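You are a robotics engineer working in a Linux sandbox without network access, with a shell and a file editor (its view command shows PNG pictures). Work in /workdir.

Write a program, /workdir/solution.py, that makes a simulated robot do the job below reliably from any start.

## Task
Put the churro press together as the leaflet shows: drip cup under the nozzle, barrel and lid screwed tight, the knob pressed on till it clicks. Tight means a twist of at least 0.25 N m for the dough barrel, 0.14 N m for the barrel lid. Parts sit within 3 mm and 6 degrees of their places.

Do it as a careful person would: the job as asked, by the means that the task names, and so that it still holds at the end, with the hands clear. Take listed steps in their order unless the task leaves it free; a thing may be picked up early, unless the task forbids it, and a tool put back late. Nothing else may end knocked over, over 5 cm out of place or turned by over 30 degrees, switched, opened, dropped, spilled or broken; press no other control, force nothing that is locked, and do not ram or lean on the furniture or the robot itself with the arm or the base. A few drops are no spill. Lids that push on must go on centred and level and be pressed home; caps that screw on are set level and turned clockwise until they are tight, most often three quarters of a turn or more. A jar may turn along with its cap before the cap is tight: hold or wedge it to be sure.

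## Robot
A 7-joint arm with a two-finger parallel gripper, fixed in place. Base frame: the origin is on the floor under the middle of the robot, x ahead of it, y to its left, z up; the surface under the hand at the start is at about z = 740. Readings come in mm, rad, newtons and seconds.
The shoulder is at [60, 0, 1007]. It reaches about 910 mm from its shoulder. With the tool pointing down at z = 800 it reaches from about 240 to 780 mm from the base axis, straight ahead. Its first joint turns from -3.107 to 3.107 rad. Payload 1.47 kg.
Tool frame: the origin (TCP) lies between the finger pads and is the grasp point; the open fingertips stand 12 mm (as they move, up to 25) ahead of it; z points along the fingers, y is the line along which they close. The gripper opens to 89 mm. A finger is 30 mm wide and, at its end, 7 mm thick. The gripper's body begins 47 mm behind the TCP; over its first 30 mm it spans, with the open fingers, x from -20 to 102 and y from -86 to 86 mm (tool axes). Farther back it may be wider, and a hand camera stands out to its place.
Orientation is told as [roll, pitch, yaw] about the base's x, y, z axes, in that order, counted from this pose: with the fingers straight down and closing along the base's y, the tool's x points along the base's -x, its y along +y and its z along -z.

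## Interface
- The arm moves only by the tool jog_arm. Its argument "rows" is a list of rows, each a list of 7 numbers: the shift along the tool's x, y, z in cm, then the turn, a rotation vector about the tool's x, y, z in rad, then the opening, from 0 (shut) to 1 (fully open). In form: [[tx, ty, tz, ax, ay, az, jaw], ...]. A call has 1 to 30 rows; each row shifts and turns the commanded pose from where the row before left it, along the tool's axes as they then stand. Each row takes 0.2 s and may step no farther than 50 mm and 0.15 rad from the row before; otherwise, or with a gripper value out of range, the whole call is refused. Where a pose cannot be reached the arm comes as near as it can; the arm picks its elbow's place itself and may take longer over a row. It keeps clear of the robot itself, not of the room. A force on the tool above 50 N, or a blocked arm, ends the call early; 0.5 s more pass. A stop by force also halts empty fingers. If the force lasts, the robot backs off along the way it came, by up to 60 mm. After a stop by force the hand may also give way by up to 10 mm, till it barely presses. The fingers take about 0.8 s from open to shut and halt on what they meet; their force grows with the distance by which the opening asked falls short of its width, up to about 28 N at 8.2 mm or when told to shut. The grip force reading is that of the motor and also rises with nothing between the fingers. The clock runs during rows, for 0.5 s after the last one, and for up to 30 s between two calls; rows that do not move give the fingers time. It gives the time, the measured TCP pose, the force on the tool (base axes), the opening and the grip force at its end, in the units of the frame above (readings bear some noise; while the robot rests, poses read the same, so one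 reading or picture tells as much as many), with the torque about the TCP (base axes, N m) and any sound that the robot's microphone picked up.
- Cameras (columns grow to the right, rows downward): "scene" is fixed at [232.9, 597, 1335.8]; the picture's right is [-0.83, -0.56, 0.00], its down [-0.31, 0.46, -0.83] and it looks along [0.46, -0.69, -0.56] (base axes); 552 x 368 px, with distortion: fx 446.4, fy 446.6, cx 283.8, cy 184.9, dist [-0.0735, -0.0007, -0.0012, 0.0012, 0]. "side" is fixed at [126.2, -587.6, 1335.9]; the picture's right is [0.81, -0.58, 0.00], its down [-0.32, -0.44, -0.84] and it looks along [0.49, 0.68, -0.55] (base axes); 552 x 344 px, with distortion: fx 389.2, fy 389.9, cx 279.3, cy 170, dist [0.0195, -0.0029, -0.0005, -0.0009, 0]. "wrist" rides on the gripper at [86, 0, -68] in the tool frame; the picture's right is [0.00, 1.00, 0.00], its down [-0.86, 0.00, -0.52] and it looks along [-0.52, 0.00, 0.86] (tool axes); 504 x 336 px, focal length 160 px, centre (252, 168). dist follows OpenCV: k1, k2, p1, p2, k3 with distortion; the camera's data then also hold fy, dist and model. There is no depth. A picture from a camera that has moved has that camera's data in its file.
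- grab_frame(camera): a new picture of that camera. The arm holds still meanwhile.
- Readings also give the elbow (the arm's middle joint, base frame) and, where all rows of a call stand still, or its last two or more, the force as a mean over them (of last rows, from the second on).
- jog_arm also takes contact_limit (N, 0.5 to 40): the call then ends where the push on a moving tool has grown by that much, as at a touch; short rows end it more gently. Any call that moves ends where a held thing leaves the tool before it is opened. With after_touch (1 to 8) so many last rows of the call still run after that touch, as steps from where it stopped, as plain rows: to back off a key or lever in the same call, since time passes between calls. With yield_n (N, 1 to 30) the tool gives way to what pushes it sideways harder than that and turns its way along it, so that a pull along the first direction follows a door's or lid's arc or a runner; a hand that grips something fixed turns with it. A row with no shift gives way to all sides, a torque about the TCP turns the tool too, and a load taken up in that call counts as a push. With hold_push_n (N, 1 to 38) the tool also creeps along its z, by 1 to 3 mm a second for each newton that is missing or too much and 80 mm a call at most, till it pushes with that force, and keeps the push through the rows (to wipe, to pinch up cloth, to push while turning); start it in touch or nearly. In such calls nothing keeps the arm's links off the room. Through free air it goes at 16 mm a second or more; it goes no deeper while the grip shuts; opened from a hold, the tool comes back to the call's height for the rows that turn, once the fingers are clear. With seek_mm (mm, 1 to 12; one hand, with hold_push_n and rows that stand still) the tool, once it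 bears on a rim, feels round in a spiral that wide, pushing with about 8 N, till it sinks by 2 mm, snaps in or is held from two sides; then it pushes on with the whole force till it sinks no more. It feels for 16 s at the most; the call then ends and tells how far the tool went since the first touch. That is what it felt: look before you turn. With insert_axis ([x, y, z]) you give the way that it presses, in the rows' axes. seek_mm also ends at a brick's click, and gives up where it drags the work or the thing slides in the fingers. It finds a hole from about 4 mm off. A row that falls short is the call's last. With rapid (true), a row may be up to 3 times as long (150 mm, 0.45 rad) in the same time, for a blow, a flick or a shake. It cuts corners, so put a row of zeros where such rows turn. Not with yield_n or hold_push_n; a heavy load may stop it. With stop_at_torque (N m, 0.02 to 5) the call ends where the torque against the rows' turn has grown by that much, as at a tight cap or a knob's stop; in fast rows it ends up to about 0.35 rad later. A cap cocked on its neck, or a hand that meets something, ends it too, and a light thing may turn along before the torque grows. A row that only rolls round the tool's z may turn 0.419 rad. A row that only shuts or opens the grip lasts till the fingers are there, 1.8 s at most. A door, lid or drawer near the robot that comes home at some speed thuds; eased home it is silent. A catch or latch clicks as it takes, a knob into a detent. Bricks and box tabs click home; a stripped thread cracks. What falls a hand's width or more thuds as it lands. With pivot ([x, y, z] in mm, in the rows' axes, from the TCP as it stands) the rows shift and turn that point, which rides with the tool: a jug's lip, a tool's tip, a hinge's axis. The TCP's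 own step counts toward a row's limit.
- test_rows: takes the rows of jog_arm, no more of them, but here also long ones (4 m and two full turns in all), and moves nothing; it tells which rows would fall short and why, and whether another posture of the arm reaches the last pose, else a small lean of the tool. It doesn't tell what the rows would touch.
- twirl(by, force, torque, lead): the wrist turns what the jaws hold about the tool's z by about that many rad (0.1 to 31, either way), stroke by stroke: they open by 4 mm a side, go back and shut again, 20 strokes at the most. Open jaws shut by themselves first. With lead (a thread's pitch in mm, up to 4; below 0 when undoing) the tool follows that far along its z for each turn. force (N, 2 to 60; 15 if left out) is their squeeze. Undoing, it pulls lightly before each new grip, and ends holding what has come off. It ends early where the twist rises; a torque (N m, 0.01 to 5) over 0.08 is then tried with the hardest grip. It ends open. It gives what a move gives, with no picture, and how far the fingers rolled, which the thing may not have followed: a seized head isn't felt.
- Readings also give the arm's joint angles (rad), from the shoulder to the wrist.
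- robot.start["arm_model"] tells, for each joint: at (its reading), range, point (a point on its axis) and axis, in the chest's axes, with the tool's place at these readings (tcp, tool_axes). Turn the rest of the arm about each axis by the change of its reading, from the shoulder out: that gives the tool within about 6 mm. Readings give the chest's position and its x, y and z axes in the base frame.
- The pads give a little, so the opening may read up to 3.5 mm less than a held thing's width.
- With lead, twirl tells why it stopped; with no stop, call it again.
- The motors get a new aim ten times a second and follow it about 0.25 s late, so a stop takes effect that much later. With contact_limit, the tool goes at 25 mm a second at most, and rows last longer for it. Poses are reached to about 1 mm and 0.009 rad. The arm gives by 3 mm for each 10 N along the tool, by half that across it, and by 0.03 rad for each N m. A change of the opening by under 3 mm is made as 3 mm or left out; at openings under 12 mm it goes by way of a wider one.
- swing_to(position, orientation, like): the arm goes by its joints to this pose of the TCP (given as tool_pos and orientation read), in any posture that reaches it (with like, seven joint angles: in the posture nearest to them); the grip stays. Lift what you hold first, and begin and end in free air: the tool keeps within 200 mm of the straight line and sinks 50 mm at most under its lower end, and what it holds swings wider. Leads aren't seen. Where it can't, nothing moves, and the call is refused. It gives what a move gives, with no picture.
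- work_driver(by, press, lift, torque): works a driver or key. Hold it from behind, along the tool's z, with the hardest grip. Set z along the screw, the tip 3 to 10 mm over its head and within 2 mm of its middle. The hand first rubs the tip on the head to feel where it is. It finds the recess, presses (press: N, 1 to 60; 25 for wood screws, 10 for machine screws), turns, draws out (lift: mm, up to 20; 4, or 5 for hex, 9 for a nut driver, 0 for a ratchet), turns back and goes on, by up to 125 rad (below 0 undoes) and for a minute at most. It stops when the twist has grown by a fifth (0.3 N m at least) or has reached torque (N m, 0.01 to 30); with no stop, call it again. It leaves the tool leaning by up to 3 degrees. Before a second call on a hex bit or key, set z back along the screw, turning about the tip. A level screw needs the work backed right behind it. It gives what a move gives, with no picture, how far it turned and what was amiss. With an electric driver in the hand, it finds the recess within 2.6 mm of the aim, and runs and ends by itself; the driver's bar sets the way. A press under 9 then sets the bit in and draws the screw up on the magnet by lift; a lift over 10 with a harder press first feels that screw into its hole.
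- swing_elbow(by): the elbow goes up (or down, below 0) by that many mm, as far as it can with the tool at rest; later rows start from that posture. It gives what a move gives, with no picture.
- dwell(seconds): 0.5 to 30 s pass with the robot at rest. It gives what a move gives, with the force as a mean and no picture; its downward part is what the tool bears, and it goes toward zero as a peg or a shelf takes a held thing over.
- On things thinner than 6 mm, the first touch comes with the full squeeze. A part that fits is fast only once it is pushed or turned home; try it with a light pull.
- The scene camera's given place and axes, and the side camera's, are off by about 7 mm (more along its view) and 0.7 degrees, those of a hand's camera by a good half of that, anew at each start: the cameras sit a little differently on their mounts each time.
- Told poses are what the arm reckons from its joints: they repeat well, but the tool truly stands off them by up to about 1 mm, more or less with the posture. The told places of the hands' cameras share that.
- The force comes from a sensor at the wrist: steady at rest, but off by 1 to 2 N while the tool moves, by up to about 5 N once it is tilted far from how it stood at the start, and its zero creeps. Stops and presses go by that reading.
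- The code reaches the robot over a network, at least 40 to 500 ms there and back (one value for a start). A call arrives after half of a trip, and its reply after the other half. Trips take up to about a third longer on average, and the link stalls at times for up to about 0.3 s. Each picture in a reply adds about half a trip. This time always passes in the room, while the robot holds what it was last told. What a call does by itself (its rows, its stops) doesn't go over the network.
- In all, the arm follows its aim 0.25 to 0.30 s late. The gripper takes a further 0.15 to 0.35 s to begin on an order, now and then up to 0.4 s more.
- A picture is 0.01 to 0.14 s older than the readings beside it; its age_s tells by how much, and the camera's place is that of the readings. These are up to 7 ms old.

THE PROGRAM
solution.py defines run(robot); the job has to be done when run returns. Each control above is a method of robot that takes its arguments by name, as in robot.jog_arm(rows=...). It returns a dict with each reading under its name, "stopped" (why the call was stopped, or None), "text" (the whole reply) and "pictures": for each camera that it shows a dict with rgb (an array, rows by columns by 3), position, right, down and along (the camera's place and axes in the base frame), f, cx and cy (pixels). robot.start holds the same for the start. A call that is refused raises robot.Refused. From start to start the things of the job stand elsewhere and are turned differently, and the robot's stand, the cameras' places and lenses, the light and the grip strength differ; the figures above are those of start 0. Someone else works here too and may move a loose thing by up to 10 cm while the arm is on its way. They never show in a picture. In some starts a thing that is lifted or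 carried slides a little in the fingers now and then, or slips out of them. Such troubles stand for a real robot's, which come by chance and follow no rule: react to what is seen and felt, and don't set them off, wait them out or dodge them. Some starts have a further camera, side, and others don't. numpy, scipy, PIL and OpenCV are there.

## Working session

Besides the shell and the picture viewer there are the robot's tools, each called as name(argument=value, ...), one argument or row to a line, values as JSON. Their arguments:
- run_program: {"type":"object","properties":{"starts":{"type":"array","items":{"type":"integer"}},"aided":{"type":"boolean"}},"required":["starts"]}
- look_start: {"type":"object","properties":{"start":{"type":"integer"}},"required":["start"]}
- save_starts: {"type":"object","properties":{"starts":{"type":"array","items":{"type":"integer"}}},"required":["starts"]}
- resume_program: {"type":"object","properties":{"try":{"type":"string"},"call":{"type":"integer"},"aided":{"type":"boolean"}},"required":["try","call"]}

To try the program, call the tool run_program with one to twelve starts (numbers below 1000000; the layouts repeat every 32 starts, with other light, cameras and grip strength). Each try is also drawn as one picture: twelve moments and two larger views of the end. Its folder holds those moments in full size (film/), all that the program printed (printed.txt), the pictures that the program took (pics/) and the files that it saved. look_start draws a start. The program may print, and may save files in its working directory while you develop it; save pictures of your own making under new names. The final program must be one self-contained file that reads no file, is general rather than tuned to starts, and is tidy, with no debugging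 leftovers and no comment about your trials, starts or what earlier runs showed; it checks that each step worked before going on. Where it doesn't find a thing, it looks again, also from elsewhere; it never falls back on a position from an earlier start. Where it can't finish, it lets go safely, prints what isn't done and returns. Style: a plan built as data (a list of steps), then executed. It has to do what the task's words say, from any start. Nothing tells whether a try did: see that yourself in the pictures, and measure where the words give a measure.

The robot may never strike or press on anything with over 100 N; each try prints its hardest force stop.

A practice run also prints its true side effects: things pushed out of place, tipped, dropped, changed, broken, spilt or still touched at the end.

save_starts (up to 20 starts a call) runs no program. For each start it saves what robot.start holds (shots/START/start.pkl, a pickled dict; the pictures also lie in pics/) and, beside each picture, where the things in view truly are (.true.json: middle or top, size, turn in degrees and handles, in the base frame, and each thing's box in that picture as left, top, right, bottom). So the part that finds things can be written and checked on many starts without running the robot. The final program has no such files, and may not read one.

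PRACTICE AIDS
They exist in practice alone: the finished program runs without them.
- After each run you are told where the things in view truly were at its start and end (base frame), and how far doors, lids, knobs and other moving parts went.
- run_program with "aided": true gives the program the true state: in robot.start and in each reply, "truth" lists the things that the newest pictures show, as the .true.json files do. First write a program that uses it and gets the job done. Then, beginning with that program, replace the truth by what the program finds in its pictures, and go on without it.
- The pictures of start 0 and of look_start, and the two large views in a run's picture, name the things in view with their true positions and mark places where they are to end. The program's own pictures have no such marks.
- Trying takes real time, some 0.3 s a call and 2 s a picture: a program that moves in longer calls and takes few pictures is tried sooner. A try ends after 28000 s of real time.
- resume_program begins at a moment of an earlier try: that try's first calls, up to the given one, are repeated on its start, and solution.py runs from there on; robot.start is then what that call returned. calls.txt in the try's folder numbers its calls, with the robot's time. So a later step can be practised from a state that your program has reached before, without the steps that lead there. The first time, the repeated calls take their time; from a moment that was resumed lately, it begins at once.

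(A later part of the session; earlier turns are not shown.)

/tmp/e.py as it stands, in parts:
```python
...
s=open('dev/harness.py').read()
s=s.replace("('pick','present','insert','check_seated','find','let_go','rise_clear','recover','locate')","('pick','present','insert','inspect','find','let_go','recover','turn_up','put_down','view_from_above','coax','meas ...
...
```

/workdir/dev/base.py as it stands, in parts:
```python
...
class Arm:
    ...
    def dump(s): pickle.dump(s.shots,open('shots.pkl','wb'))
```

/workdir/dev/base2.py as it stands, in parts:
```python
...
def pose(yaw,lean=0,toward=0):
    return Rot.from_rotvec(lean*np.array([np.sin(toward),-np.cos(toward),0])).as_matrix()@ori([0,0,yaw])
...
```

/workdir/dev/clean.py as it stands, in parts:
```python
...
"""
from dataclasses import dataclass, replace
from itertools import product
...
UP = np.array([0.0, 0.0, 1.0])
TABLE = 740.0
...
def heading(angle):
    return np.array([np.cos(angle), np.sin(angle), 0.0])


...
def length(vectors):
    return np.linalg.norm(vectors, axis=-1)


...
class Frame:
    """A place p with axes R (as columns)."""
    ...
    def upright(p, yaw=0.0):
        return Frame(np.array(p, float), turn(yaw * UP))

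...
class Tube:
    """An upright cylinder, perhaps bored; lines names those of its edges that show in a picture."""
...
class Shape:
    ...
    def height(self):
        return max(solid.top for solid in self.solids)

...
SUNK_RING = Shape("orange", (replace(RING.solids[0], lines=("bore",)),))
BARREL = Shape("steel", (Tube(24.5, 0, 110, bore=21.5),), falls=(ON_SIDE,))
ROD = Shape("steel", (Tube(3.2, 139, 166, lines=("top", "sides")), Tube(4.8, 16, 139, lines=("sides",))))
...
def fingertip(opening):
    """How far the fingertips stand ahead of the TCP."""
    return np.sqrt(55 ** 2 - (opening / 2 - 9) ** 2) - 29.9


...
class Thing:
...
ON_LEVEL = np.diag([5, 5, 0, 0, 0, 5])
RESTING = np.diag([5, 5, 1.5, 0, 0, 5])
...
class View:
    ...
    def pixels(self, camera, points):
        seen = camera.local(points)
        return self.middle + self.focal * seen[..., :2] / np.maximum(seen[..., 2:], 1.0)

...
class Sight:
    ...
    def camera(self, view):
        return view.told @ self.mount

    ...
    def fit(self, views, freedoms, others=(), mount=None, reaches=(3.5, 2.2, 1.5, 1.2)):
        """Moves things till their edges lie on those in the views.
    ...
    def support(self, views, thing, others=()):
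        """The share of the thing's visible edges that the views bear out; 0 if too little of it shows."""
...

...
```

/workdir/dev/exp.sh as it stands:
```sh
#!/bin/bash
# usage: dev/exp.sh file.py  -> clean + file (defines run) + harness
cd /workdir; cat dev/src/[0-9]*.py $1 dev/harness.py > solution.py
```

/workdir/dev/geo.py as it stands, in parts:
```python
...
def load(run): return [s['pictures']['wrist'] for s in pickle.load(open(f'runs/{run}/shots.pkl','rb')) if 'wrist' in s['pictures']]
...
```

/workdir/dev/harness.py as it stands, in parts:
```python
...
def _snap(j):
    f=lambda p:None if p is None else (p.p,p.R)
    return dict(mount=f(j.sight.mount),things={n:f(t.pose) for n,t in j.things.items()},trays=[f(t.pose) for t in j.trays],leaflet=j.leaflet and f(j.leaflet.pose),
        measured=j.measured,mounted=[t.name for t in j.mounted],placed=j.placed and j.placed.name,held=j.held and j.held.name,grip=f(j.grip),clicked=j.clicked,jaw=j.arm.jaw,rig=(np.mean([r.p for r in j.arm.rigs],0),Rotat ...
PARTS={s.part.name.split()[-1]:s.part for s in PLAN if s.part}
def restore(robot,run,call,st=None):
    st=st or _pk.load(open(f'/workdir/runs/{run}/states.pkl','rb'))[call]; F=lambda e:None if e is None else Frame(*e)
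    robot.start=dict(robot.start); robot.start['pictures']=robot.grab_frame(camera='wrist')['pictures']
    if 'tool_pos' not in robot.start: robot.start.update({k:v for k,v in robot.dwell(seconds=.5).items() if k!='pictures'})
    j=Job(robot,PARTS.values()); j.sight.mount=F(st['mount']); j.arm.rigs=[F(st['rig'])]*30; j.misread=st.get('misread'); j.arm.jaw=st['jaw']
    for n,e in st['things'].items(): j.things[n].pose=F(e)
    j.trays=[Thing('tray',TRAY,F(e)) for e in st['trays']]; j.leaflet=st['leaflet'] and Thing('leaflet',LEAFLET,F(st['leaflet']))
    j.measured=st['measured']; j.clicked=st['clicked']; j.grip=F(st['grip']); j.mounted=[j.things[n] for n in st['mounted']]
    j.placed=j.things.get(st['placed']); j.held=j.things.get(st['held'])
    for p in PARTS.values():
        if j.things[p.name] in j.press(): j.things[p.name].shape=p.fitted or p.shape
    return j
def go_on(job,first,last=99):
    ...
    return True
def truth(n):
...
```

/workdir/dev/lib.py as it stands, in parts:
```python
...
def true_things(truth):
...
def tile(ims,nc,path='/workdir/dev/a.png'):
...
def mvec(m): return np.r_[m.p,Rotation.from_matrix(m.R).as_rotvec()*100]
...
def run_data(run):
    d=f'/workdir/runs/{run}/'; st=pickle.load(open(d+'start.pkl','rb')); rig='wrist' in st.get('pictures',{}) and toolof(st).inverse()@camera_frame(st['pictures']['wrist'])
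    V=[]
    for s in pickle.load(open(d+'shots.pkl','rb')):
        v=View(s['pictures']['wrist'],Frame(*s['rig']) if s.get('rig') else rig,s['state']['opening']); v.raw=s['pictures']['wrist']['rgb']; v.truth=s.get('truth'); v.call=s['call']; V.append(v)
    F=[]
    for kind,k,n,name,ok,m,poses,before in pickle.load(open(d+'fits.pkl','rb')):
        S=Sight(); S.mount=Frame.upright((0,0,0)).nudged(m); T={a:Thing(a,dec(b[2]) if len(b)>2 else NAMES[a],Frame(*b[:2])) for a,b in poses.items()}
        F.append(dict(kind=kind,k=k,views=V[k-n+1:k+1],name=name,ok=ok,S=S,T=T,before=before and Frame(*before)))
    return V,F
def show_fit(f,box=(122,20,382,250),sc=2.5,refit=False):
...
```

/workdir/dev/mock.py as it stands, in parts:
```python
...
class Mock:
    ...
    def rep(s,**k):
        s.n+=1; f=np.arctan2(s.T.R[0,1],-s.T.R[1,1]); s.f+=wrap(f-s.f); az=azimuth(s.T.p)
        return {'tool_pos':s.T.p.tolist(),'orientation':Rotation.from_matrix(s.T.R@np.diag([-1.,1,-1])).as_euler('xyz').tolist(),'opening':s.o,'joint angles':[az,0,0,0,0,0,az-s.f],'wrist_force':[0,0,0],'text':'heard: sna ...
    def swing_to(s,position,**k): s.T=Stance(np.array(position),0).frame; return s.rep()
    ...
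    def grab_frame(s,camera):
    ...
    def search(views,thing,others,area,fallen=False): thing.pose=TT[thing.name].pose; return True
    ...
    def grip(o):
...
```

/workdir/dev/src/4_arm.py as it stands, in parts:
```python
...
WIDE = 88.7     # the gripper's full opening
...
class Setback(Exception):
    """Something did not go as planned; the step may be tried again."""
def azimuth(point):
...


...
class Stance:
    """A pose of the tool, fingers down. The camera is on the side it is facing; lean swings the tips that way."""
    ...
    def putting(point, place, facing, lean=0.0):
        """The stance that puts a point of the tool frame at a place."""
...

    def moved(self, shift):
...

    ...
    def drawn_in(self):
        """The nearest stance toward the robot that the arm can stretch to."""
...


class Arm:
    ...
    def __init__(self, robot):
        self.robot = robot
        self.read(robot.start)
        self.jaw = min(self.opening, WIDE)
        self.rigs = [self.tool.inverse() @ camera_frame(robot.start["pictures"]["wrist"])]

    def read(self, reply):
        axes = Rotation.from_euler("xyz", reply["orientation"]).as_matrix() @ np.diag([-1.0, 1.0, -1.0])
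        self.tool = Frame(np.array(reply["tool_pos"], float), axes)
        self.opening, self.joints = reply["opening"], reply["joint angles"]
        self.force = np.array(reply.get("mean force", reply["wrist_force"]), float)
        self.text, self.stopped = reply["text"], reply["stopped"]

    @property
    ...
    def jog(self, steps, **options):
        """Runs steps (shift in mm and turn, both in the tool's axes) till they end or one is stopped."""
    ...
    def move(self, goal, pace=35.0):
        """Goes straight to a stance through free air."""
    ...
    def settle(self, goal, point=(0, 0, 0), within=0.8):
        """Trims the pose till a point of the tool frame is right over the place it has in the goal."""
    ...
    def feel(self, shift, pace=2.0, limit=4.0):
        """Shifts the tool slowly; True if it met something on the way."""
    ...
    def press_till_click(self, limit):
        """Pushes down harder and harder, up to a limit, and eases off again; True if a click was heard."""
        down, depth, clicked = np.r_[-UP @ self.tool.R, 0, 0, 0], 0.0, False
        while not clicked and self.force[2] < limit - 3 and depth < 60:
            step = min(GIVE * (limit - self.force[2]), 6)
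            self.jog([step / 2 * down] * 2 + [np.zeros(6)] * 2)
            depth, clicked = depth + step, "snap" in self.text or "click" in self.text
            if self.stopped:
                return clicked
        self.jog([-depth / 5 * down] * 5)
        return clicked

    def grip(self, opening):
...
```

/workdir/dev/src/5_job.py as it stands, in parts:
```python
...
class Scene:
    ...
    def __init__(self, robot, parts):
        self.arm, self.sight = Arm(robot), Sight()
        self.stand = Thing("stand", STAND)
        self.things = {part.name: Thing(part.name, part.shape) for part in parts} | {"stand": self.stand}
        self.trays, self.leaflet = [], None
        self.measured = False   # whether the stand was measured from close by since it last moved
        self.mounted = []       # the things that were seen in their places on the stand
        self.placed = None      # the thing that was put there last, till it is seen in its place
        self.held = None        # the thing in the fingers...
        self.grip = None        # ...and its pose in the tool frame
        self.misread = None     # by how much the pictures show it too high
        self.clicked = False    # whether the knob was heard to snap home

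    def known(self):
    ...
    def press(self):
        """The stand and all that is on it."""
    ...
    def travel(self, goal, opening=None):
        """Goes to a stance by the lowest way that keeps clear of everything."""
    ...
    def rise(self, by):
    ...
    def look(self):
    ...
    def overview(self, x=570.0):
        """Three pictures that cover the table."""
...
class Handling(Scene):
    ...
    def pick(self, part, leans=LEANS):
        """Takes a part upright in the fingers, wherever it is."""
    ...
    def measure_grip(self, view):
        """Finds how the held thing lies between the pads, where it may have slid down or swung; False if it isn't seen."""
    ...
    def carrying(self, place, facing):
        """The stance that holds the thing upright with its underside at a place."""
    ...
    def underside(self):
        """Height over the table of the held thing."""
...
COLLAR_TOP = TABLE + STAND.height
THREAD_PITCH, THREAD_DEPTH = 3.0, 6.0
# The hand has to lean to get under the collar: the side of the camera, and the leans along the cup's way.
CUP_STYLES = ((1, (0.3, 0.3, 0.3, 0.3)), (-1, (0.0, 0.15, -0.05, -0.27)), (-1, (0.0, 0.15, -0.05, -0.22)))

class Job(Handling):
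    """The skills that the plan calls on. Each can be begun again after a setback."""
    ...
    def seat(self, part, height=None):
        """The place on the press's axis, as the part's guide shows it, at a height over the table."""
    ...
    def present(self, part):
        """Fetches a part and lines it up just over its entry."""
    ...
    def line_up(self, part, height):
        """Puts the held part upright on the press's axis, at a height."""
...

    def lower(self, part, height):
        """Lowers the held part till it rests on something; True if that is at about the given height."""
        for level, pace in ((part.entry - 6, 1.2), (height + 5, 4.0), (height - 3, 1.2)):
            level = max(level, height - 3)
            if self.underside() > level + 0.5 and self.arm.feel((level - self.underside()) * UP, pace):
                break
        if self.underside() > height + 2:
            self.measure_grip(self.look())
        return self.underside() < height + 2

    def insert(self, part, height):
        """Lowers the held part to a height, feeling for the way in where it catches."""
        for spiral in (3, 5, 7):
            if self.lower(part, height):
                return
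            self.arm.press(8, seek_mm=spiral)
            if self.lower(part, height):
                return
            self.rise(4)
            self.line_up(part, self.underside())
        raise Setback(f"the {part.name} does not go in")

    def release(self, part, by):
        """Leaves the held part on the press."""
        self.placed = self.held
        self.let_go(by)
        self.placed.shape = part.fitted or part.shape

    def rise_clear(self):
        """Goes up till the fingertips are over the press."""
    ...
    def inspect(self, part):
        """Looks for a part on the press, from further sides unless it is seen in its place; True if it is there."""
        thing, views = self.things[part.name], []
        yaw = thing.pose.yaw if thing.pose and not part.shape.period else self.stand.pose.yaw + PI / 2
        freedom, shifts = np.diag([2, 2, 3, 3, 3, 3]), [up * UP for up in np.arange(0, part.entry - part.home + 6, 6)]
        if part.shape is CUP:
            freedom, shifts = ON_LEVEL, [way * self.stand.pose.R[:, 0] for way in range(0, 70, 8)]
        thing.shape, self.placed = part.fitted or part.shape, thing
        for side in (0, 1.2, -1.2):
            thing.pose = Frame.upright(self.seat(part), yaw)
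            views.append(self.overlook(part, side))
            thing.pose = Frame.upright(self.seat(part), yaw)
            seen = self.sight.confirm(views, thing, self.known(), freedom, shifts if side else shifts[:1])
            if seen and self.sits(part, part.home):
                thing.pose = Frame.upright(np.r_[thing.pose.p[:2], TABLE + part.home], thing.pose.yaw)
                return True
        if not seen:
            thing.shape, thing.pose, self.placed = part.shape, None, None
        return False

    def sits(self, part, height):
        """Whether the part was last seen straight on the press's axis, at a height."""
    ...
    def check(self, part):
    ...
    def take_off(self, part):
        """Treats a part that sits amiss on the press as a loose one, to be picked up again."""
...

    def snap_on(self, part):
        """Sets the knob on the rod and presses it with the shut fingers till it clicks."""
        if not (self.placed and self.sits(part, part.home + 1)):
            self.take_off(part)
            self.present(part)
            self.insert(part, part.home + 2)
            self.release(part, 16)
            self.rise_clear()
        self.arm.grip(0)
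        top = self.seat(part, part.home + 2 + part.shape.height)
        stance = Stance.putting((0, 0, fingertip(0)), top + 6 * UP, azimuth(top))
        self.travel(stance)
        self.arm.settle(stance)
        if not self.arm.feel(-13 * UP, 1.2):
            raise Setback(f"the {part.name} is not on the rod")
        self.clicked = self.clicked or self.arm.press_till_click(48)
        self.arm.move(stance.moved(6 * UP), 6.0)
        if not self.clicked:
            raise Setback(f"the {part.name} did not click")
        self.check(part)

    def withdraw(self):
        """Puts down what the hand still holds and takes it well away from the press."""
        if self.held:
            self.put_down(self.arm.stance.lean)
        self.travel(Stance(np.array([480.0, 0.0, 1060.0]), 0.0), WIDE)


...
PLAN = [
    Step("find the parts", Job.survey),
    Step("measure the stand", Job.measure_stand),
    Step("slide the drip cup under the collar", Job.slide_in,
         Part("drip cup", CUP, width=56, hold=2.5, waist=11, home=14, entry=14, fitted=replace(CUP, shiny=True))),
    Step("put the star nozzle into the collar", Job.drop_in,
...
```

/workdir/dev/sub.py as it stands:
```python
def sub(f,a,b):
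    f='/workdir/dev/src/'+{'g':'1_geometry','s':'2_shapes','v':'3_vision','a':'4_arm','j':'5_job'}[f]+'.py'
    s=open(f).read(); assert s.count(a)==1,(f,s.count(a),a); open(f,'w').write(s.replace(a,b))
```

```bash
cd /workdir && for s in 17 18 20; do echo "-- $s"; grep "== present\|seek_mm\|SETBACK\|cross handle" runs/030_start$s/log.txt | grep -B1 "seek_mm" | cut -c1-260; done; cut -c1-190 runs/030_start17/log.txt | sed -n '/left the tool; the commanded/,/== present top/p' | grep -v "PIC\|jog" | head -40
```

```text
-- 17
== present plunger
#145 jog_5 {'hold_push_n': 8, 'seek_mm': 3} t305.0 [685.4, 30.1, 1076.0] [-0.005, 0.02, -3.086] F[-1.15, 0.12, 6.84] o9.7 g27.1  ['the tool went since the first touch: [0.6, -1.2, -0.5]']
#156 jog_5 {'hold_push_n': 8, 'seek_mm': 5} t337.5 [683.8, 35.3, 995.7] [0.02, -0.014, -3.108] F[-0.7, -0.03, 3.97] o9.7 g28.0  ['the tool went since the first touch: [-1.4, 3.9, -80.3]']
--
== present top knob
#275 jog_5 {'hold_push_n': 8, 'seek_mm': 3} t598.5 [683.4, 32.9, 1011.4] [0.002, -0.023, -3.087] F[-1.36, -0.05, 5.08] o25.6 g27.9 stopped in row 5: it sank and bears again, or is held from two sides; the commanded pose is now the measured one ['the tool went 
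-- 18
     confirm cross handle ok 0.84/0.20 0.84/0.20 0.83/0.21 0.46/0.19 0.31/0.20 [664.3  89.3 990.3] y65.2 tilt0.2 d[0.  0.  0.1] err[0.3 0.3 0.3] true[664.0, 89.0, 999.0] y65 tilt0
#201 jog_5 {'hold_push_n': 8, 'seek_mm': 3} t430.1 [664.1, 86.5, 991.7] [0.006, 0.016, -2.002] F[-1.16, 0.37, 4.48] o22.0 g27.5 stopped in row 5: it sank and bears again, or is held from two sides; the commanded pose is now the measured one ['the tool went sin
--
== present top knob
#227 jog_5 {'hold_push_n': 8, 'seek_mm': 3} t474.1 [662.3, 86.2, 1011.9] [-0.005, -0.005, -2.991] F[-2.25, -0.33, 7.12] o25.5 g28.0 stopped in row 5: it sank and bears again, or is held from two sides; the commanded pose is now the measured one ['the tool went
-- 20
== present top knob
#233 jog_5 {'hold_push_n': 8, 'seek_mm': 3} t482.9 [701.1, 79.4, 1011.4] [-0.014, 0.01, -3.01] F[-2.6, 1.04, 7.97] o25.6 g27.4  ['the tool went since the first touch: [1.9, -1.8, -0.2]']
     confirm sealing ring ok 0.58/0.40 0.48/0.32 0.45/0.28 0.36/0.25 0.27/0.22 [586.  219.8 778.3] y91.0 tilt0.7 d[0.1 1.1 1.5] err[1.  1.8 1.3] true[585.0, 218.0, 780.0] y-90 tilt1
     confirm sealing ring ok 0.62/0.37 0.61/0.37 0.44/0.24 0.36/0.25 0.32/0.21 [660.8  30.2 860. ] y2.8 tilt2.5 d[ 0.2 -0.   1. ] err[ 0.7 -0.9  1. ] true[660.0, 31.0, 862.0] y-178 tilt1
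     confirm press ok 0.74/0.60 [682.   32.4 740.5] y-109.6 tilt0.0 d[-0.1  0.   0.5] err[ 1.  -0.6  0.5] true[675.0, 16.0, 787.0] y-19 tilt0
     confirm sealing ring ok 0.61/0.40 0.57/0.40 0.44/0.30 0.40/0.32 0.32/0.18 [684.   33.3 842.3] y2.8 tilt1.2 d[1.7 0.3 1.9] err[ 2.  -0.8  1.3] true[682.0, 34.0, 844.0] y-178 tilt2
== let_go 
== inspect sealing ring
     confirm press ok 0.79/0.63 [682.1  32.6 740.4] y-109.6 tilt0.0 d[-0.1  0.3  0.4] err[ 1.1 -0.3  0.4] true[675.0, 16.0, 787.0] y-19 tilt0
     confirm sealing ring ok 0.89/0.42 [683.6  32.3 819.4] y2.9 tilt0.6 d[ 1.5 -0.3  1.4] err[ 1.6 -0.7  1.4] true[682.0, 33.0, 821.0] y-179 tilt0
== present dough barrel
== pick dough barrel
     confirm dough barrel ok 0.76/0.60 [705.7 299.5 744.3] y1.4 tilt0.0 d[ 0.1 -0.5 -0.2] err[ 0.7 -0.5  0.3] true[705.0, 300.0, 799.0] y-90 tilt0
     confirm plunger ok 0.79/0.52 [705.5 214.4 744.1] y0.0 tilt0.0 d[ 0.3 -0.5 -0.1] err[ 0.5 -0.6  0.1] true[705.0, 215.0, 827.0] y-90 tilt0
     confirm dough barrel ok 0.68/0.64 [706.1 299.4 744.3] y1.4 tilt0.0 d[ 0.4 -0.   0. ] err[ 1.1 -0.6  0.3] true[705.0, 300.0, 799.0] y-90 tilt0
     confirm dough barrel ok 0.62/0.59 0.63/0.60 0.49/0.55 0.43/0.50 0.44/0.50 [705.5 299.9 770.2] y-20.9 tilt0.5 d[-0.5  0.6  0.6] err[ 0.4 -0.6  1.2] true[705.0, 300.0, 824.0] y-90 tilt0
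     confirm dough barrel ok 0.60/0.34 0.57/0.42 0.52/0.40 0.51/0.40 0.45/0.33 [660.6  30.7 859.7] y3.3 tilt0.6 d[ 0.3 -0.   1.3] err[ 1.2 -0.6  1.7] true[660.0, 31.0, 913.0] y-66 tilt1
     confirm press ok 0.59/0.49 [681.6  32.5 739.1] y-110.6 tilt0.0 d[-0.5 -0.2 -0.9] err[ 0.2 -0.4 -0.9] true[675.0, 16.0, 787.0] y-19 tilt0
     confirm dough barrel ok 0.66/0.32 0.58/0.42 0.53/0.40 0.49/0.37 0.49/0.31 [682.9  33.  842.1] y2.8 tilt0.3 d[ 0.4 -0.   1.2] err[ 0.8 -0.3  1.1] true[682.0, 33.0, 896.0] y-66 tilt0
== insert dough barrel
== let_go 
#120 twir0 {'by': 16, 'force': 25, 'torque': 0.35, 'lead': 3.0} t252.1 [681.8, 32.7, 925.7] [0.003, -0.005, 2.897] F[-0.31, 0.1, 0.06] o74.1 g0.1 the twist at the wrist rose to the torque as
== inspect dough barrel
     confirm press ok 0.58/0.50 [681.8  32.4 739.3] y-110.7 tilt0.0 d[-0.3 -0.2 -0.7] err[-0.5 -0.4 -0.7] true[676.0, 16.0, 787.0] y-19 tilt0
     confirm dough barrel ok 0.66/0.39 [684.3  31.5 824.3] y2.8 tilt1.0 d[ 2.5 -0.9  0.3] err[ 2.4 -1.1  0.3] true[681.0, 33.0, 879.0] y-71 tilt0
== present plunger
== pick plunger
     confirm plunger ok 0.73/0.30 [705.4 214.7 744.6] y0.0 tilt0.0 d[-0.1  0.3  0.5] err[ 0.4 -0.3  0.6] true[705.0, 215.0, 827.0] y-90 tilt0
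     confirm plunger ok 0.70/0.28 [705.9 214.5 744.4] y0.0 tilt0.0 d[ 0.5 -0.2 -0.1] err[ 0.9 -0.5  0.4] true[705.0, 215.0, 827.0] y-90 tilt0
     confirm plunger ok 0.75/0.33 0.74/0.33 0.69/0.33 0.63/0.25 0.59/0.26 [705.2 213.4 768.3] y18.4 tilt0.2 d[-0.7  0.   0. ] err[-0.1 -0.7  0.3] true[705.0, 214.0, 851.0] y-90 tilt0
     confirm plunger ok 0.70/0.42 0.70/0.42 0.68/0.43 0.63/0.33 0.62/0.33 [662.7  29.9 958.6] y2.7 tilt0.5 d[-0.3 -0.  -0.3] err[ 0.3 -0.8 -0.4] true[663.0, 31.0, 1042.0] y-106 tilt1
     confirm press ok 0.52/0.51 [679.   33.2 739.9] y-109.8 tilt0.0 d[-2.8  0.8 -0.1] err[-3.1  0.3 -0.1] true[676.0, 16.0, 787.0] y-19 tilt0
     confirm plunger ok 0.69/0.40 0.68/0.40 0.61/0.34 0.61/0.22 0.59/0.22 [685.2  31.9 940.5] y3.2 tilt0.2 d[ 0.1 -0.   0.2] err[ 1.  -0.3 -0.5] true[684.0, 32.0, 1024.0] y-105 tilt0
== insert plunger
     confirm plunger ok 0.63/0.41 0.62/0.37 0.65/0.37 0.60/0.30 0.65/0.31 [687.6  31.1 934.8] y3.2 tilt0.4 d[ 2.3 -0.   0.9] err[ 3.  -0.1  0.8] true[684.0, 31.0, 1017.0] y-105 tilt0
     confirm plunger ok 0.61/0.35 0.64/0.36 0.62/0.36 0.59/0.34 0.63/0.35 [688.8  30.1 934.2] y2.5 tilt1.5 d[-1.5 -0.1  0.9] err[ 2.7 -0.4  0.2] true[684.0, 30.0, 1017.0] y-103 tilt1
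     confirm plunger ok 0.59/0.36 0.57/0.29 0.60/0.29 0.63/0.27 0.58/0.28 [685.5  28.1 937.2] y2.4 tilt0.2 d[-1.9 -0.1  0.6] err[ 2.2 -0.7  0.2] true[683.0, 29.0, 1020.0] y-103 tilt0
     confirm plunger ok 0.67/0.42 0.62/0.37 0.60/0.37 0.57/0.35 0.62/0.35 [685.4  30.6 933.5] y2.4 tilt0.1 d[0.5 0.  0.4] err[ 1.3 -0.3 -0.5] true[684.0, 31.0, 1017.0] y-103 tilt0
== let_go 
== inspect plunger
     confirm press ok 0.60/0.52 [679.6  33.4 739.7] y-109.9 tilt0.0 d[-2.3  1.  -0.3] err[-2.6  0.4 -0.3] true[676.0, 16.0, 787.0] y-19 tilt0
     confirm plunger ok 0.62/0.44 [682.3  32.1 823.9] y2.1 tilt0.2 d[ 0.3 -0.4 -0.1] err[ 1.1 -0.6 -0.1] true[681.0, 33.0, 907.0] y-101 tilt0
```

```bash
cd /workdir && sed -n 420p runs/030_start17/log.txt | cut -c250-; cat > dev/t.py <<'E'
exec(open('/workdir/dev/lib.py').read())
ims=[]
for run in ('030_start17','030_start20','030_start7','030_start14'):
    V,F=run_data(run)
    f=[f for f in F if f['name']=='dough barrel' and f['ok'] and abs(f['T']['dough barrel'].pose.p[2]-824)<3][0]
    b=f['T']['dough barrel']; c=f['views'][-1].pixels(f['S'].camera(f['views'][-1]),b.pose((0,0,95)))
    x,y=int(c[0]),int(c[1]); ims.append(show_fit(f,(x-60,y-60,x+60,y+60),5))
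tile(ims,2)
E
python dev/t.py
```

```text
 tool went since the first touch: [-1.1, 0.0, -5.8]', 'heard: snap']
```

View /workdir/dev/a.png

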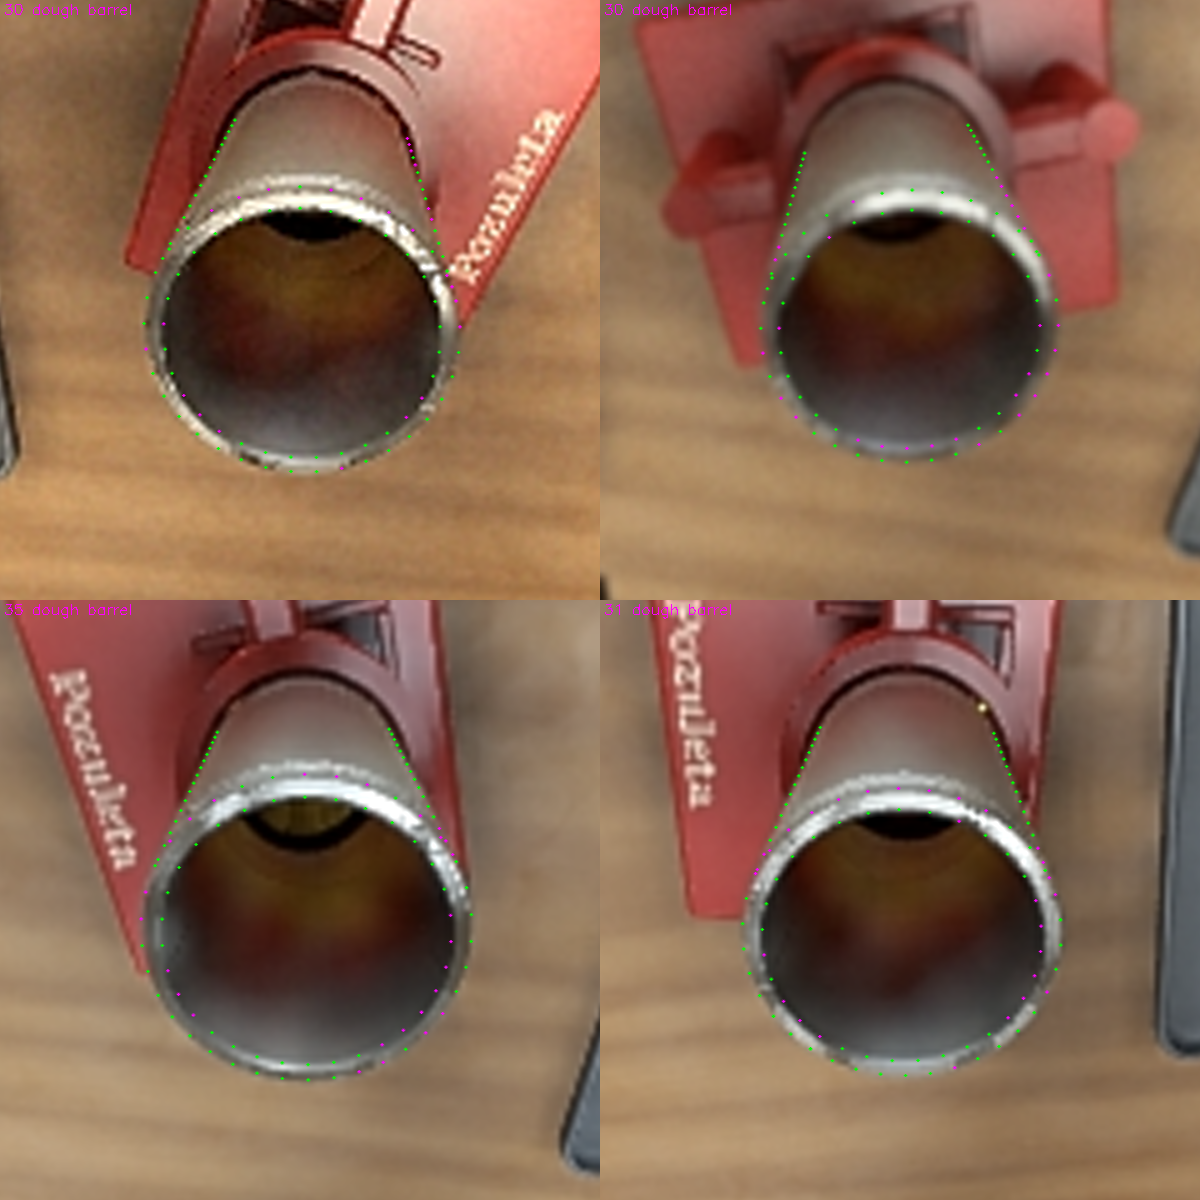

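```bash
cd /workdir && cat > dev/t.py <<'E'
exec(open('/workdir/dev/lib.py').read())
D=[run_data(r)[1] for r in ('030_start17','030_start20','030_start7','030_start14','030_start18','029_start21')]
for rad,bore in ((24.5,21.5),(24.5,22),(24.5,22.4),(24.2,22),(24.2,22.4)):
    sh=replace(BARREL,solids=(Tube(rad,0,110,bore=bore),)); out=[]; allr={}
    for F in D:
        for f in F:
            if f['name']!='dough barrel' or not f['ok'] or f['kind']!='confirm': continue
            b0=f['T']['dough barrel']; tt=true_things(f['views'][-1].truth).get('dough barrel')
            if tt is None: continue
            others=[t for t in f['T'].values() if t is not b0]
            z=b0.pose.p[2]; kind='seated' if abs(z-824)<3 else 'tray' if z<750 else 'held'
            b=Thing('b',sh,Frame.upright((*b0.pose.p[:2],824)) if kind=='seated' else b0.pose)
            f['S'].fit(f['views'],{b:ON_LEVEL if kind=='seated' else RESTING},others)
            allr.setdefault(kind,[]).append(np.r_[b.pose((0,0,55))-tt.pose((0,0,55)),f['S'].support(f['views'],b,others)])
    print(rad,bore,*[f"| {k} {np.mean(v,0)} sd{np.std(v,0)[:3]}" for k,v in allr.items()])
E
python dev/t.py
```

```text
24.5 21.5 | tray [ 0.3   0.   -0.04  0.7 ] sd[0.63 0.37 0.57] | held [0.33 0.21 0.86 0.58] sd[0.69 0.44 0.73] | seated [0.59 0.2  0.   0.59] sd[1.34 0.65 0.  ]
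24.5 22 | tray [ 0.43 -0.17 -0.78  0.69] sd[0.81 0.34 0.46] | held [-0.13  0.16  0.53  0.6 ] sd[0.66 0.43 0.67] | seated [0.56 0.14 0.   0.58] sd[1.72 0.76 0.  ]
24.5 22.4 | tray [ 0.47 -0.13 -1.05  0.6 ] sd[0.84 0.37 0.43] | held [-0.41  0.05  0.2   0.55] sd[0.73 0.45 0.67] | seated [0.94 0.13 0.   0.54] sd[1.44 0.67 0.  ]
24.2 22 | tray [ 0.21  0.1  -0.01  0.65] sd[0.52 0.33 0.54] | held [0.16 0.25 0.85 0.58] sd[0.65 0.43 0.64] | seated [0.68 0.2  0.   0.58] sd[1.77 0.67 0.  ]
24.2 22.4 | tray [ 0.22  0.15 -0.28  0.56] sd[0.52 0.37 0.69] | held [0.2  0.16 0.77 0.52] sd[0.75 0.39 0.69] | seated [1.16 0.27 0.   0.54] sd[1.38 0.73 0.  ]
```

```bash
cd /workdir && cat > dev/t.py <<'E'
exec(open('/workdir/dev/lib.py').read())
for r in ('030_start17','030_start20','030_start7','030_start14','030_start18','029_start21'):
    F=run_data(r)[1]; out=[]
    for f in F:
        n=f['name']
        if n not in('dough barrel','barrel lid','cross handle','plunger','top knob') or not f['ok'] or f['kind']!='confirm': continue
        P=[s.part for s in PLAN if s.part and s.part.name==n][0]; b0=f['T'][n]; v=f['views'][-1]
        if abs(b0.pose.p[2]-740-P.home)>3.5 or length(v.tool.p-b0.pose((0,0,P.shape.height)))<40 or v.hand.shape.solids[-1].opening<80: continue
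        tt=true_things(v.truth).get(n); others=[t for t in f['T'].values() if t is not b0]
        b=Thing('b',b0.shape,Frame.upright((*b0.pose.p[:2],740+P.home),b0.pose.yaw)); e0=b.pose.p-tt.pose.p; top=b0.pose((0,0,P.shape.height))-tt.pose((0,0,P.shape.height))
        f['S'].fit(f['views'],{b:ON_LEVEL},others,reaches=(5,3.5,2.2,1.5,1.2))
        out.append(f"{n[-4:]} foot{e0[:2]} top{top} lvl{(b.pose.p-tt.pose.p)[:2]}")
    np.set_printoptions(precision=1); print(r,mvec(F[-1]['S'].mount),*out[:4],sep='\n   ')
E
python dev/t.py
```

```text
030_start17
   [ 4.5  0.3 -5.4  0.1  0.1 -0.1]
   rrel foot[ 3.29 -1.52] top[ 1.58 -0.74  0.26] lvl[ 1.55 -0.8 ]
   nger foot[ 1.31 -0.9 ] top[ 0.89 -0.34 -0.09] lvl[ 1.42 -0.5 ]
    lid foot[ 0.95 -0.8 ] top[ 1.26 -0.86  0.43] lvl[ 1.25 -0.87]
   ndle foot[ 0.57 -0.67] top[ 0.91 -0.36 -0.01] lvl[ 0.77 -0.43]
030_start20
   [ -6.4   1.8 -13.8  -0.2  -0.3   0.4]
   rrel foot[-0.6  0.4] top[-1.4 -0.2 -1.4] lvl[-1. -0.]
   nger foot[-1.2 -0.2] top[-0.1  0.2  0.5] lvl[-0.3  0.1]
    lid foot[-0.3 -0.2] top[-0.3 -0.3 -0.6] lvl[-0.  -0.2]
   ndle foot[-0.8  0.6] top[-1.1  0.8 -0.5] lvl[-0.7  0.5]
030_start7
   [ 0.   2.   2.6  0.2 -0.1  1. ]
   rrel foot[1.2 0.3] top[ 0.3  0.3 -0.4] lvl[0.5 0.3]
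   nger foot[ 1.4 -0.2] top[0.8 0.6 0.7] lvl[0.6 0.2]
    lid foot[0.3 0.4] top[0.4 0.4 0.6] lvl[0.4 0.4]
   ndle foot[-0.1  0.3] top[-0.1  0.3  0.1] lvl[-0.1  0.3]
030_start14
   [ 1.6 -1.5 -2.9 -0.3  1.   1.1]
   rrel foot[ 1.  -0.4] top[-0.2  0.  -0.3] lvl[ 0.1 -0.2]
   nger foot[ 1.2 -0.3] top[1.  0.3 0.7] lvl[0.7 0.1]
    lid foot[ 0.4 -0.4] top[ 0.3 -0.4  0.5] lvl[ 0.3 -0.4]
   ndle foot[-0.9  0.6] top[-1.   0.6 -0.3] lvl[-0.9  0.6]
030_start18
   [-1.1  3.1 -0.  -1.1  1.  -0.3]
   rrel foot[ 3.1 -0.1] top[ 1.2  1.  -0.1] lvl[1.3 0.9]
   nger foot[1.6 0.3] top[ 0.4 -0.2  0.3] lvl[1.9 0.2]
    lid foot[0.8 0.6] top[ 1.2  0.6 -0.2] lvl[1.3 0.7]
   ndle foot[0.8 0.4] top[ 0.7  0.5 -0.3] lvl[0.8 0.4]
029_start21
   [-2.6 -0.8 -1.2  1.1 -0.4  0.3]
   rrel foot[0.6 1.2] top[-1.3  1.2 -1. ] lvl[-0.8  1.2]
   nger foot[-0.2  0.5] top[-0.1  0.8  1. ] lvl[-0.2  0.8]
    lid foot[-1.4  1.1] top[-1.   1.1 -0.8] lvl[-0.6  1.2]
   ndle foot[-0.3  0.9] top[-0.2  1.1  0.2] lvl[-0.3  0.8]
```

```bash
cd /workdir && python - <<'E'
exec(open('dev/sub.py').read())
sub('s','Tube(24.5, 0, 110, bore=21.5)','Tube(24.5, 0, 110, bore=21.8)')
sub('j','''                thing.pose = Frame.upright(np.r_[thing.pose.p[:2], TABLE + part.home], thing.pose.yaw)
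                return True''','''                thing.pose = Frame.upright(np.r_[thing.pose(part.shape.height * UP)[:2], TABLE + part.home], thing.pose.yaw)
                self.sight.fit(views, {thing: ON_LEVEL}, self.known())
                return True''')
sub('a','''        self.robot = robot
''','''        self.robot = robot
        self.clicked = False    # whether a click was heard since this was last cleared
''')
sub('a','''        self.text, self.stopped = reply["text"], reply["stopped"]
''','''        self.stopped = reply["stopped"]
        self.clicked |= bool(re.search("heard:.*(snap|click)", reply["text"]))
''')
sub('g','''from dataclasses import''','''import re
from dataclasses import''')
sub('a','''and eases off again; True if a click was heard."""
        down, depth, clicked = np.r_[-UP @ self.tool.R, 0, 0, 0], 0.0, False
        while not clicked and''','''and eases off again."""
        down, depth = np.r_[-UP @ self.tool.R, 0, 0, 0], 0.0
        while not self.clicked and''')
sub('a','''            depth, clicked = depth + step, "snap" in self.text or "click" in self.text
            if self.stopped:
                return clicked
        self.jog([-depth / 5 * down] * 5)
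        return clicked
''','''            depth += step
            if self.stopped:
                return
        self.jog([-depth / 5 * down] * 5)
''')
sub('j','''        self.clicked = False    # whether the knob was heard to snap home
''','')
s=open('dev/src/5_job.py').read()
a=s.index("    def snap_on(self, part):"); b=s.index("    def withdraw(self):")
s=s[:a]+'''    def snap_on(self, part):
        """Sets the knob on the rod and presses it with the shut fingers till it clicks."""
        if not (self.placed and self.sits(part, part.home + 1)):
            self.take_off(part)
            self.present(part)
            self.arm.clicked = False
            self.insert(part, part.home + 2)
            self.release(part, 16)
            self.rise_clear()
        if not self.arm.clicked:
            top = self.seat(part, part.home + 2 + part.shape.height)
            stance = Stance.putting((0, 0, fingertip(0)), top + 6 * UP, azimuth(top))
            self.arm.grip(0)
            self.travel(stance)
            self.arm.settle(stance)
            if self.arm.feel(-13 * UP, 1.2):
                self.arm.press_till_click(48)
            self.arm.move(stance.moved(6 * UP), 6.0)
        if not self.arm.clicked:
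            raise Setback(f"the {part.name} did not click")
        self.check(part)

'''+s[b:]
a=s.index("    def lower(self, part, height):"); b=s.index("    def release(self, part, by):")
s=s[:a]+'''    def lower(self, part, height):
        """Lowers the held part till it rests on something; True if it stands straight there at about the given height."""
        for level, pace in ((part.entry - 6, 1.2), (height + 5, 4.0), (height - 3, 1.2)):
            level = max(level, height - 3)
            if self.underside() > level + 0.5 and self.arm.feel((level - self.underside()) * UP, pace):
                break
        if part.torque and self.underside() < height + 2.5:
            self.arm.press(6)
        if part.torque or self.underside() > height + 2:
            self.measure_grip(self.look())
        return self.underside() < height + 2 and self.held.pose.tilt < STRAIGHT

    def insert(self, part, height):
        """Lowers the held part to a height, feeling for the way in where it catches."""
        for spiral in (3, 5, 7, 7):
            if self.lower(part, height):
                return
            if self.held.pose.tilt < STRAIGHT:
                self.arm.press(8, seek_mm=spiral)
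                if self.lower(part, height):
                    return
            self.rise(7)
            self.line_up(part, self.underside())
        raise Setback(f"the {part.name} does not go in")

'''+s[b:]
s=s.replace("THREAD_PITCH, THREAD_DEPTH = 3.0, 6.0\n","THREAD_PITCH, THREAD_DEPTH = 3.0, 6.0\nSTRAIGHT = 0.04     # the most that a part may be tilted on its way in\n")
open('dev/src/5_job.py','w').write(s)
s=open('dev/harness.py').read()
s=s.replace("clicked=j.clicked","clicked=j.arm.clicked").replace("j.clicked=st","j.arm.clicked=st")
open('dev/harness.py','w').write(s)
s=open('dev/mock.py').read()
s=s.replace("'text':'heard: snap','heard':'snap',","'text':'heard: snap' if s.o<1 else '',")
open('dev/mock.py','w').write(s)
import pickle
S=pickle.load(open('runs/030_start0/states.pkl','rb')); S[118]=dict(S[117],misread=0.8); pickle.dump(S,open('runs/030_start0/states.pkl','wb'))
E
python dev/mock.py '[0]'
cat > dev/e1.py <<'E'

def run(robot):
    j=restore(robot,'030_start0',118); P=PARTS['barrel']
    j.look()
    j.insert(P,90); print(truth('barrel'))
    j.release(P,12); j.look(); print(truth('barrel'))
E
dev/exp.sh dev/e1.py
```

```text
0 | n164 t295 cpu15 | slid0 0.3 | lid:pick c4 l0.00
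```

resume_program(
  try="030_start0",
  call=118,
  aided=true,
)

```text
start 0: the program ran to its end; ended at 183 s after 15 calls; force stops 0; side effects: none; picture: runs/035_start0/film.png
truly, at the start (base frame, mm): press stand middle [635.0, -30.0, 787.0], turned -90.0 degrees; drip cup middle [570.0, -225.0, 753.0], turned -90.0 degrees; star nozzle middle [585.0, 255.0, 753.0], turned -90.0 degrees; sealing ring middle [585.0, 168.0, 755.0], turned -90.0 degrees; plunger middle [705.0, 165.0, 827.0], turned -90.0 degrees; cross handle middle [660.0, -270.0, 753.0], turned -90.0 degrees; dough barrel middle [705.0, 250.0, 799.0], turned -90.0 degrees; barrel lid middle [570.0, -312.0, 753.0], turned -90.0 degrees; top knob middle [727.0, -270.0, 756.0], turned -90.0 degrees; grey spares tray middle [645.0, -270.0, 746.0], turned -90.0 degrees
truly, at the end (base frame, mm): press stand middle [636.0, -30.0, 787.0], turned -90.0 degrees; drip cup middle [653.0, -30.0, 763.0], turned -105.0 degrees; star nozzle middle [652.0, -31.0, 809.0], turned -156.0 degrees; sealing ring middle [654.0, -29.0, 821.0], turned 176.0 degrees; plunger middle [705.0, 165.0, 827.0], turned -90.0 degrees; cross handle middle [660.0, -270.0, 753.0], turned -90.0 degrees; dough barrel middle [653.0, -30.0, 885.0], turned -126.0 degrees; barrel lid middle [570.0, -312.0, 753.0], turned -90.0 degrees; top knob middle [727.0, -270.0, 756.0], turned -90.0 degrees; churro press leaflet middle [915.0, -4.0, 873.0], turned -90.0 degrees; grey parts tray middle [645.0, 210.0, 746.0], turned -90.0 degrees; grey spares tray middle [645.0, -270.0, 746.0], turned -90.0 degrees
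([653.0, -30.0, 885.0], 0)
([653.0, -30.0, 885.0], 0)
calls 15 pics 6 cpu 1
```

```bash
cd /workdir && cut -c1-200 runs/035_start0/log.txt | grep -v PIC| sed 's/the force on the tool changed by as much as was asked; the comm.*/TOUCH/' | head -40
```

```text
== insert dough barrel
#3 jog_4 {'contact_limit': 4.0} t170.6 [655.6, -29.8, 932.9] [0.002, -0.007, 3.093] F[0.6, -0.5, 0.5] o48.5 g28.0 stopped in row 4: TOUCH
#4 jog_5 {'hold_push_n': 6} t172.2 [655.9, -29.8, 932.8] [0.002, -0.007, 3.093] F[0.54, -0.9, 3.08] o48.5 g28.3  
     confirm dough barrel ok 0.54/0.60 0.64/0.66 0.46/0.62 0.41/0.58 0.38/0.54 [649.2 -29.3 832.2] y-2.7 tilt4.5 d[-5.   0.5  0.7] err[0.5 0.6 0. ] true[653.0, -30.0, 887.0] y-126 tilt5
#6 jog_2  t173.6 [655.1, -29.4, 935.5] [0.0, -0.007, 3.093] F[-0.2, -0.1, -1.4] o48.5 g28.2  
#7 jog_2  t174.6 [655.1, -29.3, 939.9] [0.0, -0.007, 3.091] F[0.3, 0.2, -1.5] o48.5 g27.3  
     confirm dough barrel ok 0.68/0.68 0.68/0.68 0.52/0.61 0.44/0.59 0.37/0.55 [649.  -28.9 839.7] y-2.8 tilt4.5 d[ 0.7 -0.   0.9] err[0.3 0.9 0.5] true[653.0, -30.0, 894.0] y-126 tilt5
#9 jog_2  t175.9 [654.7, -30.2, 940.1] [0.002, 0.054, 3.093] F[0.0, -0.1, -1.4] o48.5 g27.5  
#10 jog_2  t176.9 [653.0, -29.9, 940.6] [-0.003, 0.061, 3.091] F[0.1, 0.1, -1.1] o48.5 g27.7  
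#11 jog_10 {'contact_limit': 4.0} t179.5 [652.0, -30.2, 930.6] [-0.004, 0.058, 3.091] F[0.0, 0.1, -2.0] o48.5 g27.4 stopped in row 10: TOUCH
#12 jog_5 {'hold_push_n': 6} t181.1 [652.1, -30.2, 930.6] [-0.003, 0.059, 3.091] F[-5.16, -0.21, 4.19] o48.5 g28.0  
     confirm dough barrel ok 0.64/0.66 0.68/0.65 0.51/0.60 0.49/0.59 0.47/0.56 [653.7 -29.7 830.2] y-2.7 tilt0.3 d[ 2.1 -0.1  0.9] err[0.4 0.2 0.2] true[653.0, -30.0, 885.0] y-126 tilt0
== let_go 
#14 jog_1  t183.1 [652.1, -30.2, 930.8] [-0.003, 0.059, 3.091] F[-0.44, 0.26, 0.03] o61.2 g0.0  
```

```bash
cd /workdir && cat > dev/e2.py <<'E'

def run(robot):
    j=Job(robot,PARTS.values()); a=j.arm; go_on(j,0,1); rng=np.random.default_rng(int(robot.start['tool_pos'][1]*10)%1000+int(j.stand.pose.p[0]))
    for n in ('barrel','plunger','lid','handle','knob','cup','nozzle','ring'):
        P=PARTS[n]; t=j.things[P.name]
        try:
            j.pick(P,[0.0]); share=rng.uniform(.3,.7); xy=t.pose.p[:2]*(1-share)+share*j.stand.pose.p[:2]-(rng.uniform(20,120),0)
            h=max(P.entry,94)+25
            j.travel(j.carrying(np.r_[xy,TABLE+h],a.stance.facing).drawn_in()); a.grip(a.opening+14); j.held=None; t.pose=None
            robot.dwell(seconds=2)
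            r=robot.grab_frame(camera='scene'); T=[x for x in r['truth'] if x['name']==P.name]
            print(n,xy.round(),h,[(x['centre'],x['tilt']) for x in T])
        except Setback as e: print(n,e); a.grip(WIDE); j.held=None; j.rise(60)
    for x in (570,480,620): j.overview(x)
    for n,P in PARTS.items():
        c,tilt=truth(n)
        if c[2]>700 and 350<c[0]<820:
            for lift,f in ((200,0),(110,.8)):
                try: j.travel(Stance(np.array(c)+lift*UP-25*heading(f),f).drawn_in(),WIDE); j.look()
                except Setback: pass
E
sed -i "s/v=View(s\['pictures'\]\['wrist'\],Frame/v=View(s['pictures']['wrist'],Frame/" dev/lib.py
python - <<'E'
s=open('/workdir/dev/lib.py').read()
s=s.replace("    for s in pickle.load(open(d+'shots.pkl','rb')):\n        v=View","    for s in pickle.load(open(d+'shots.pkl','rb')):\n        if 'wrist' not in s['pictures']: V.append(None); continue\n        v=View")
open('/workdir/dev/lib.py','w').write(s)
E
dev/exp.sh dev/e2.py
```

```text
(no output)
```

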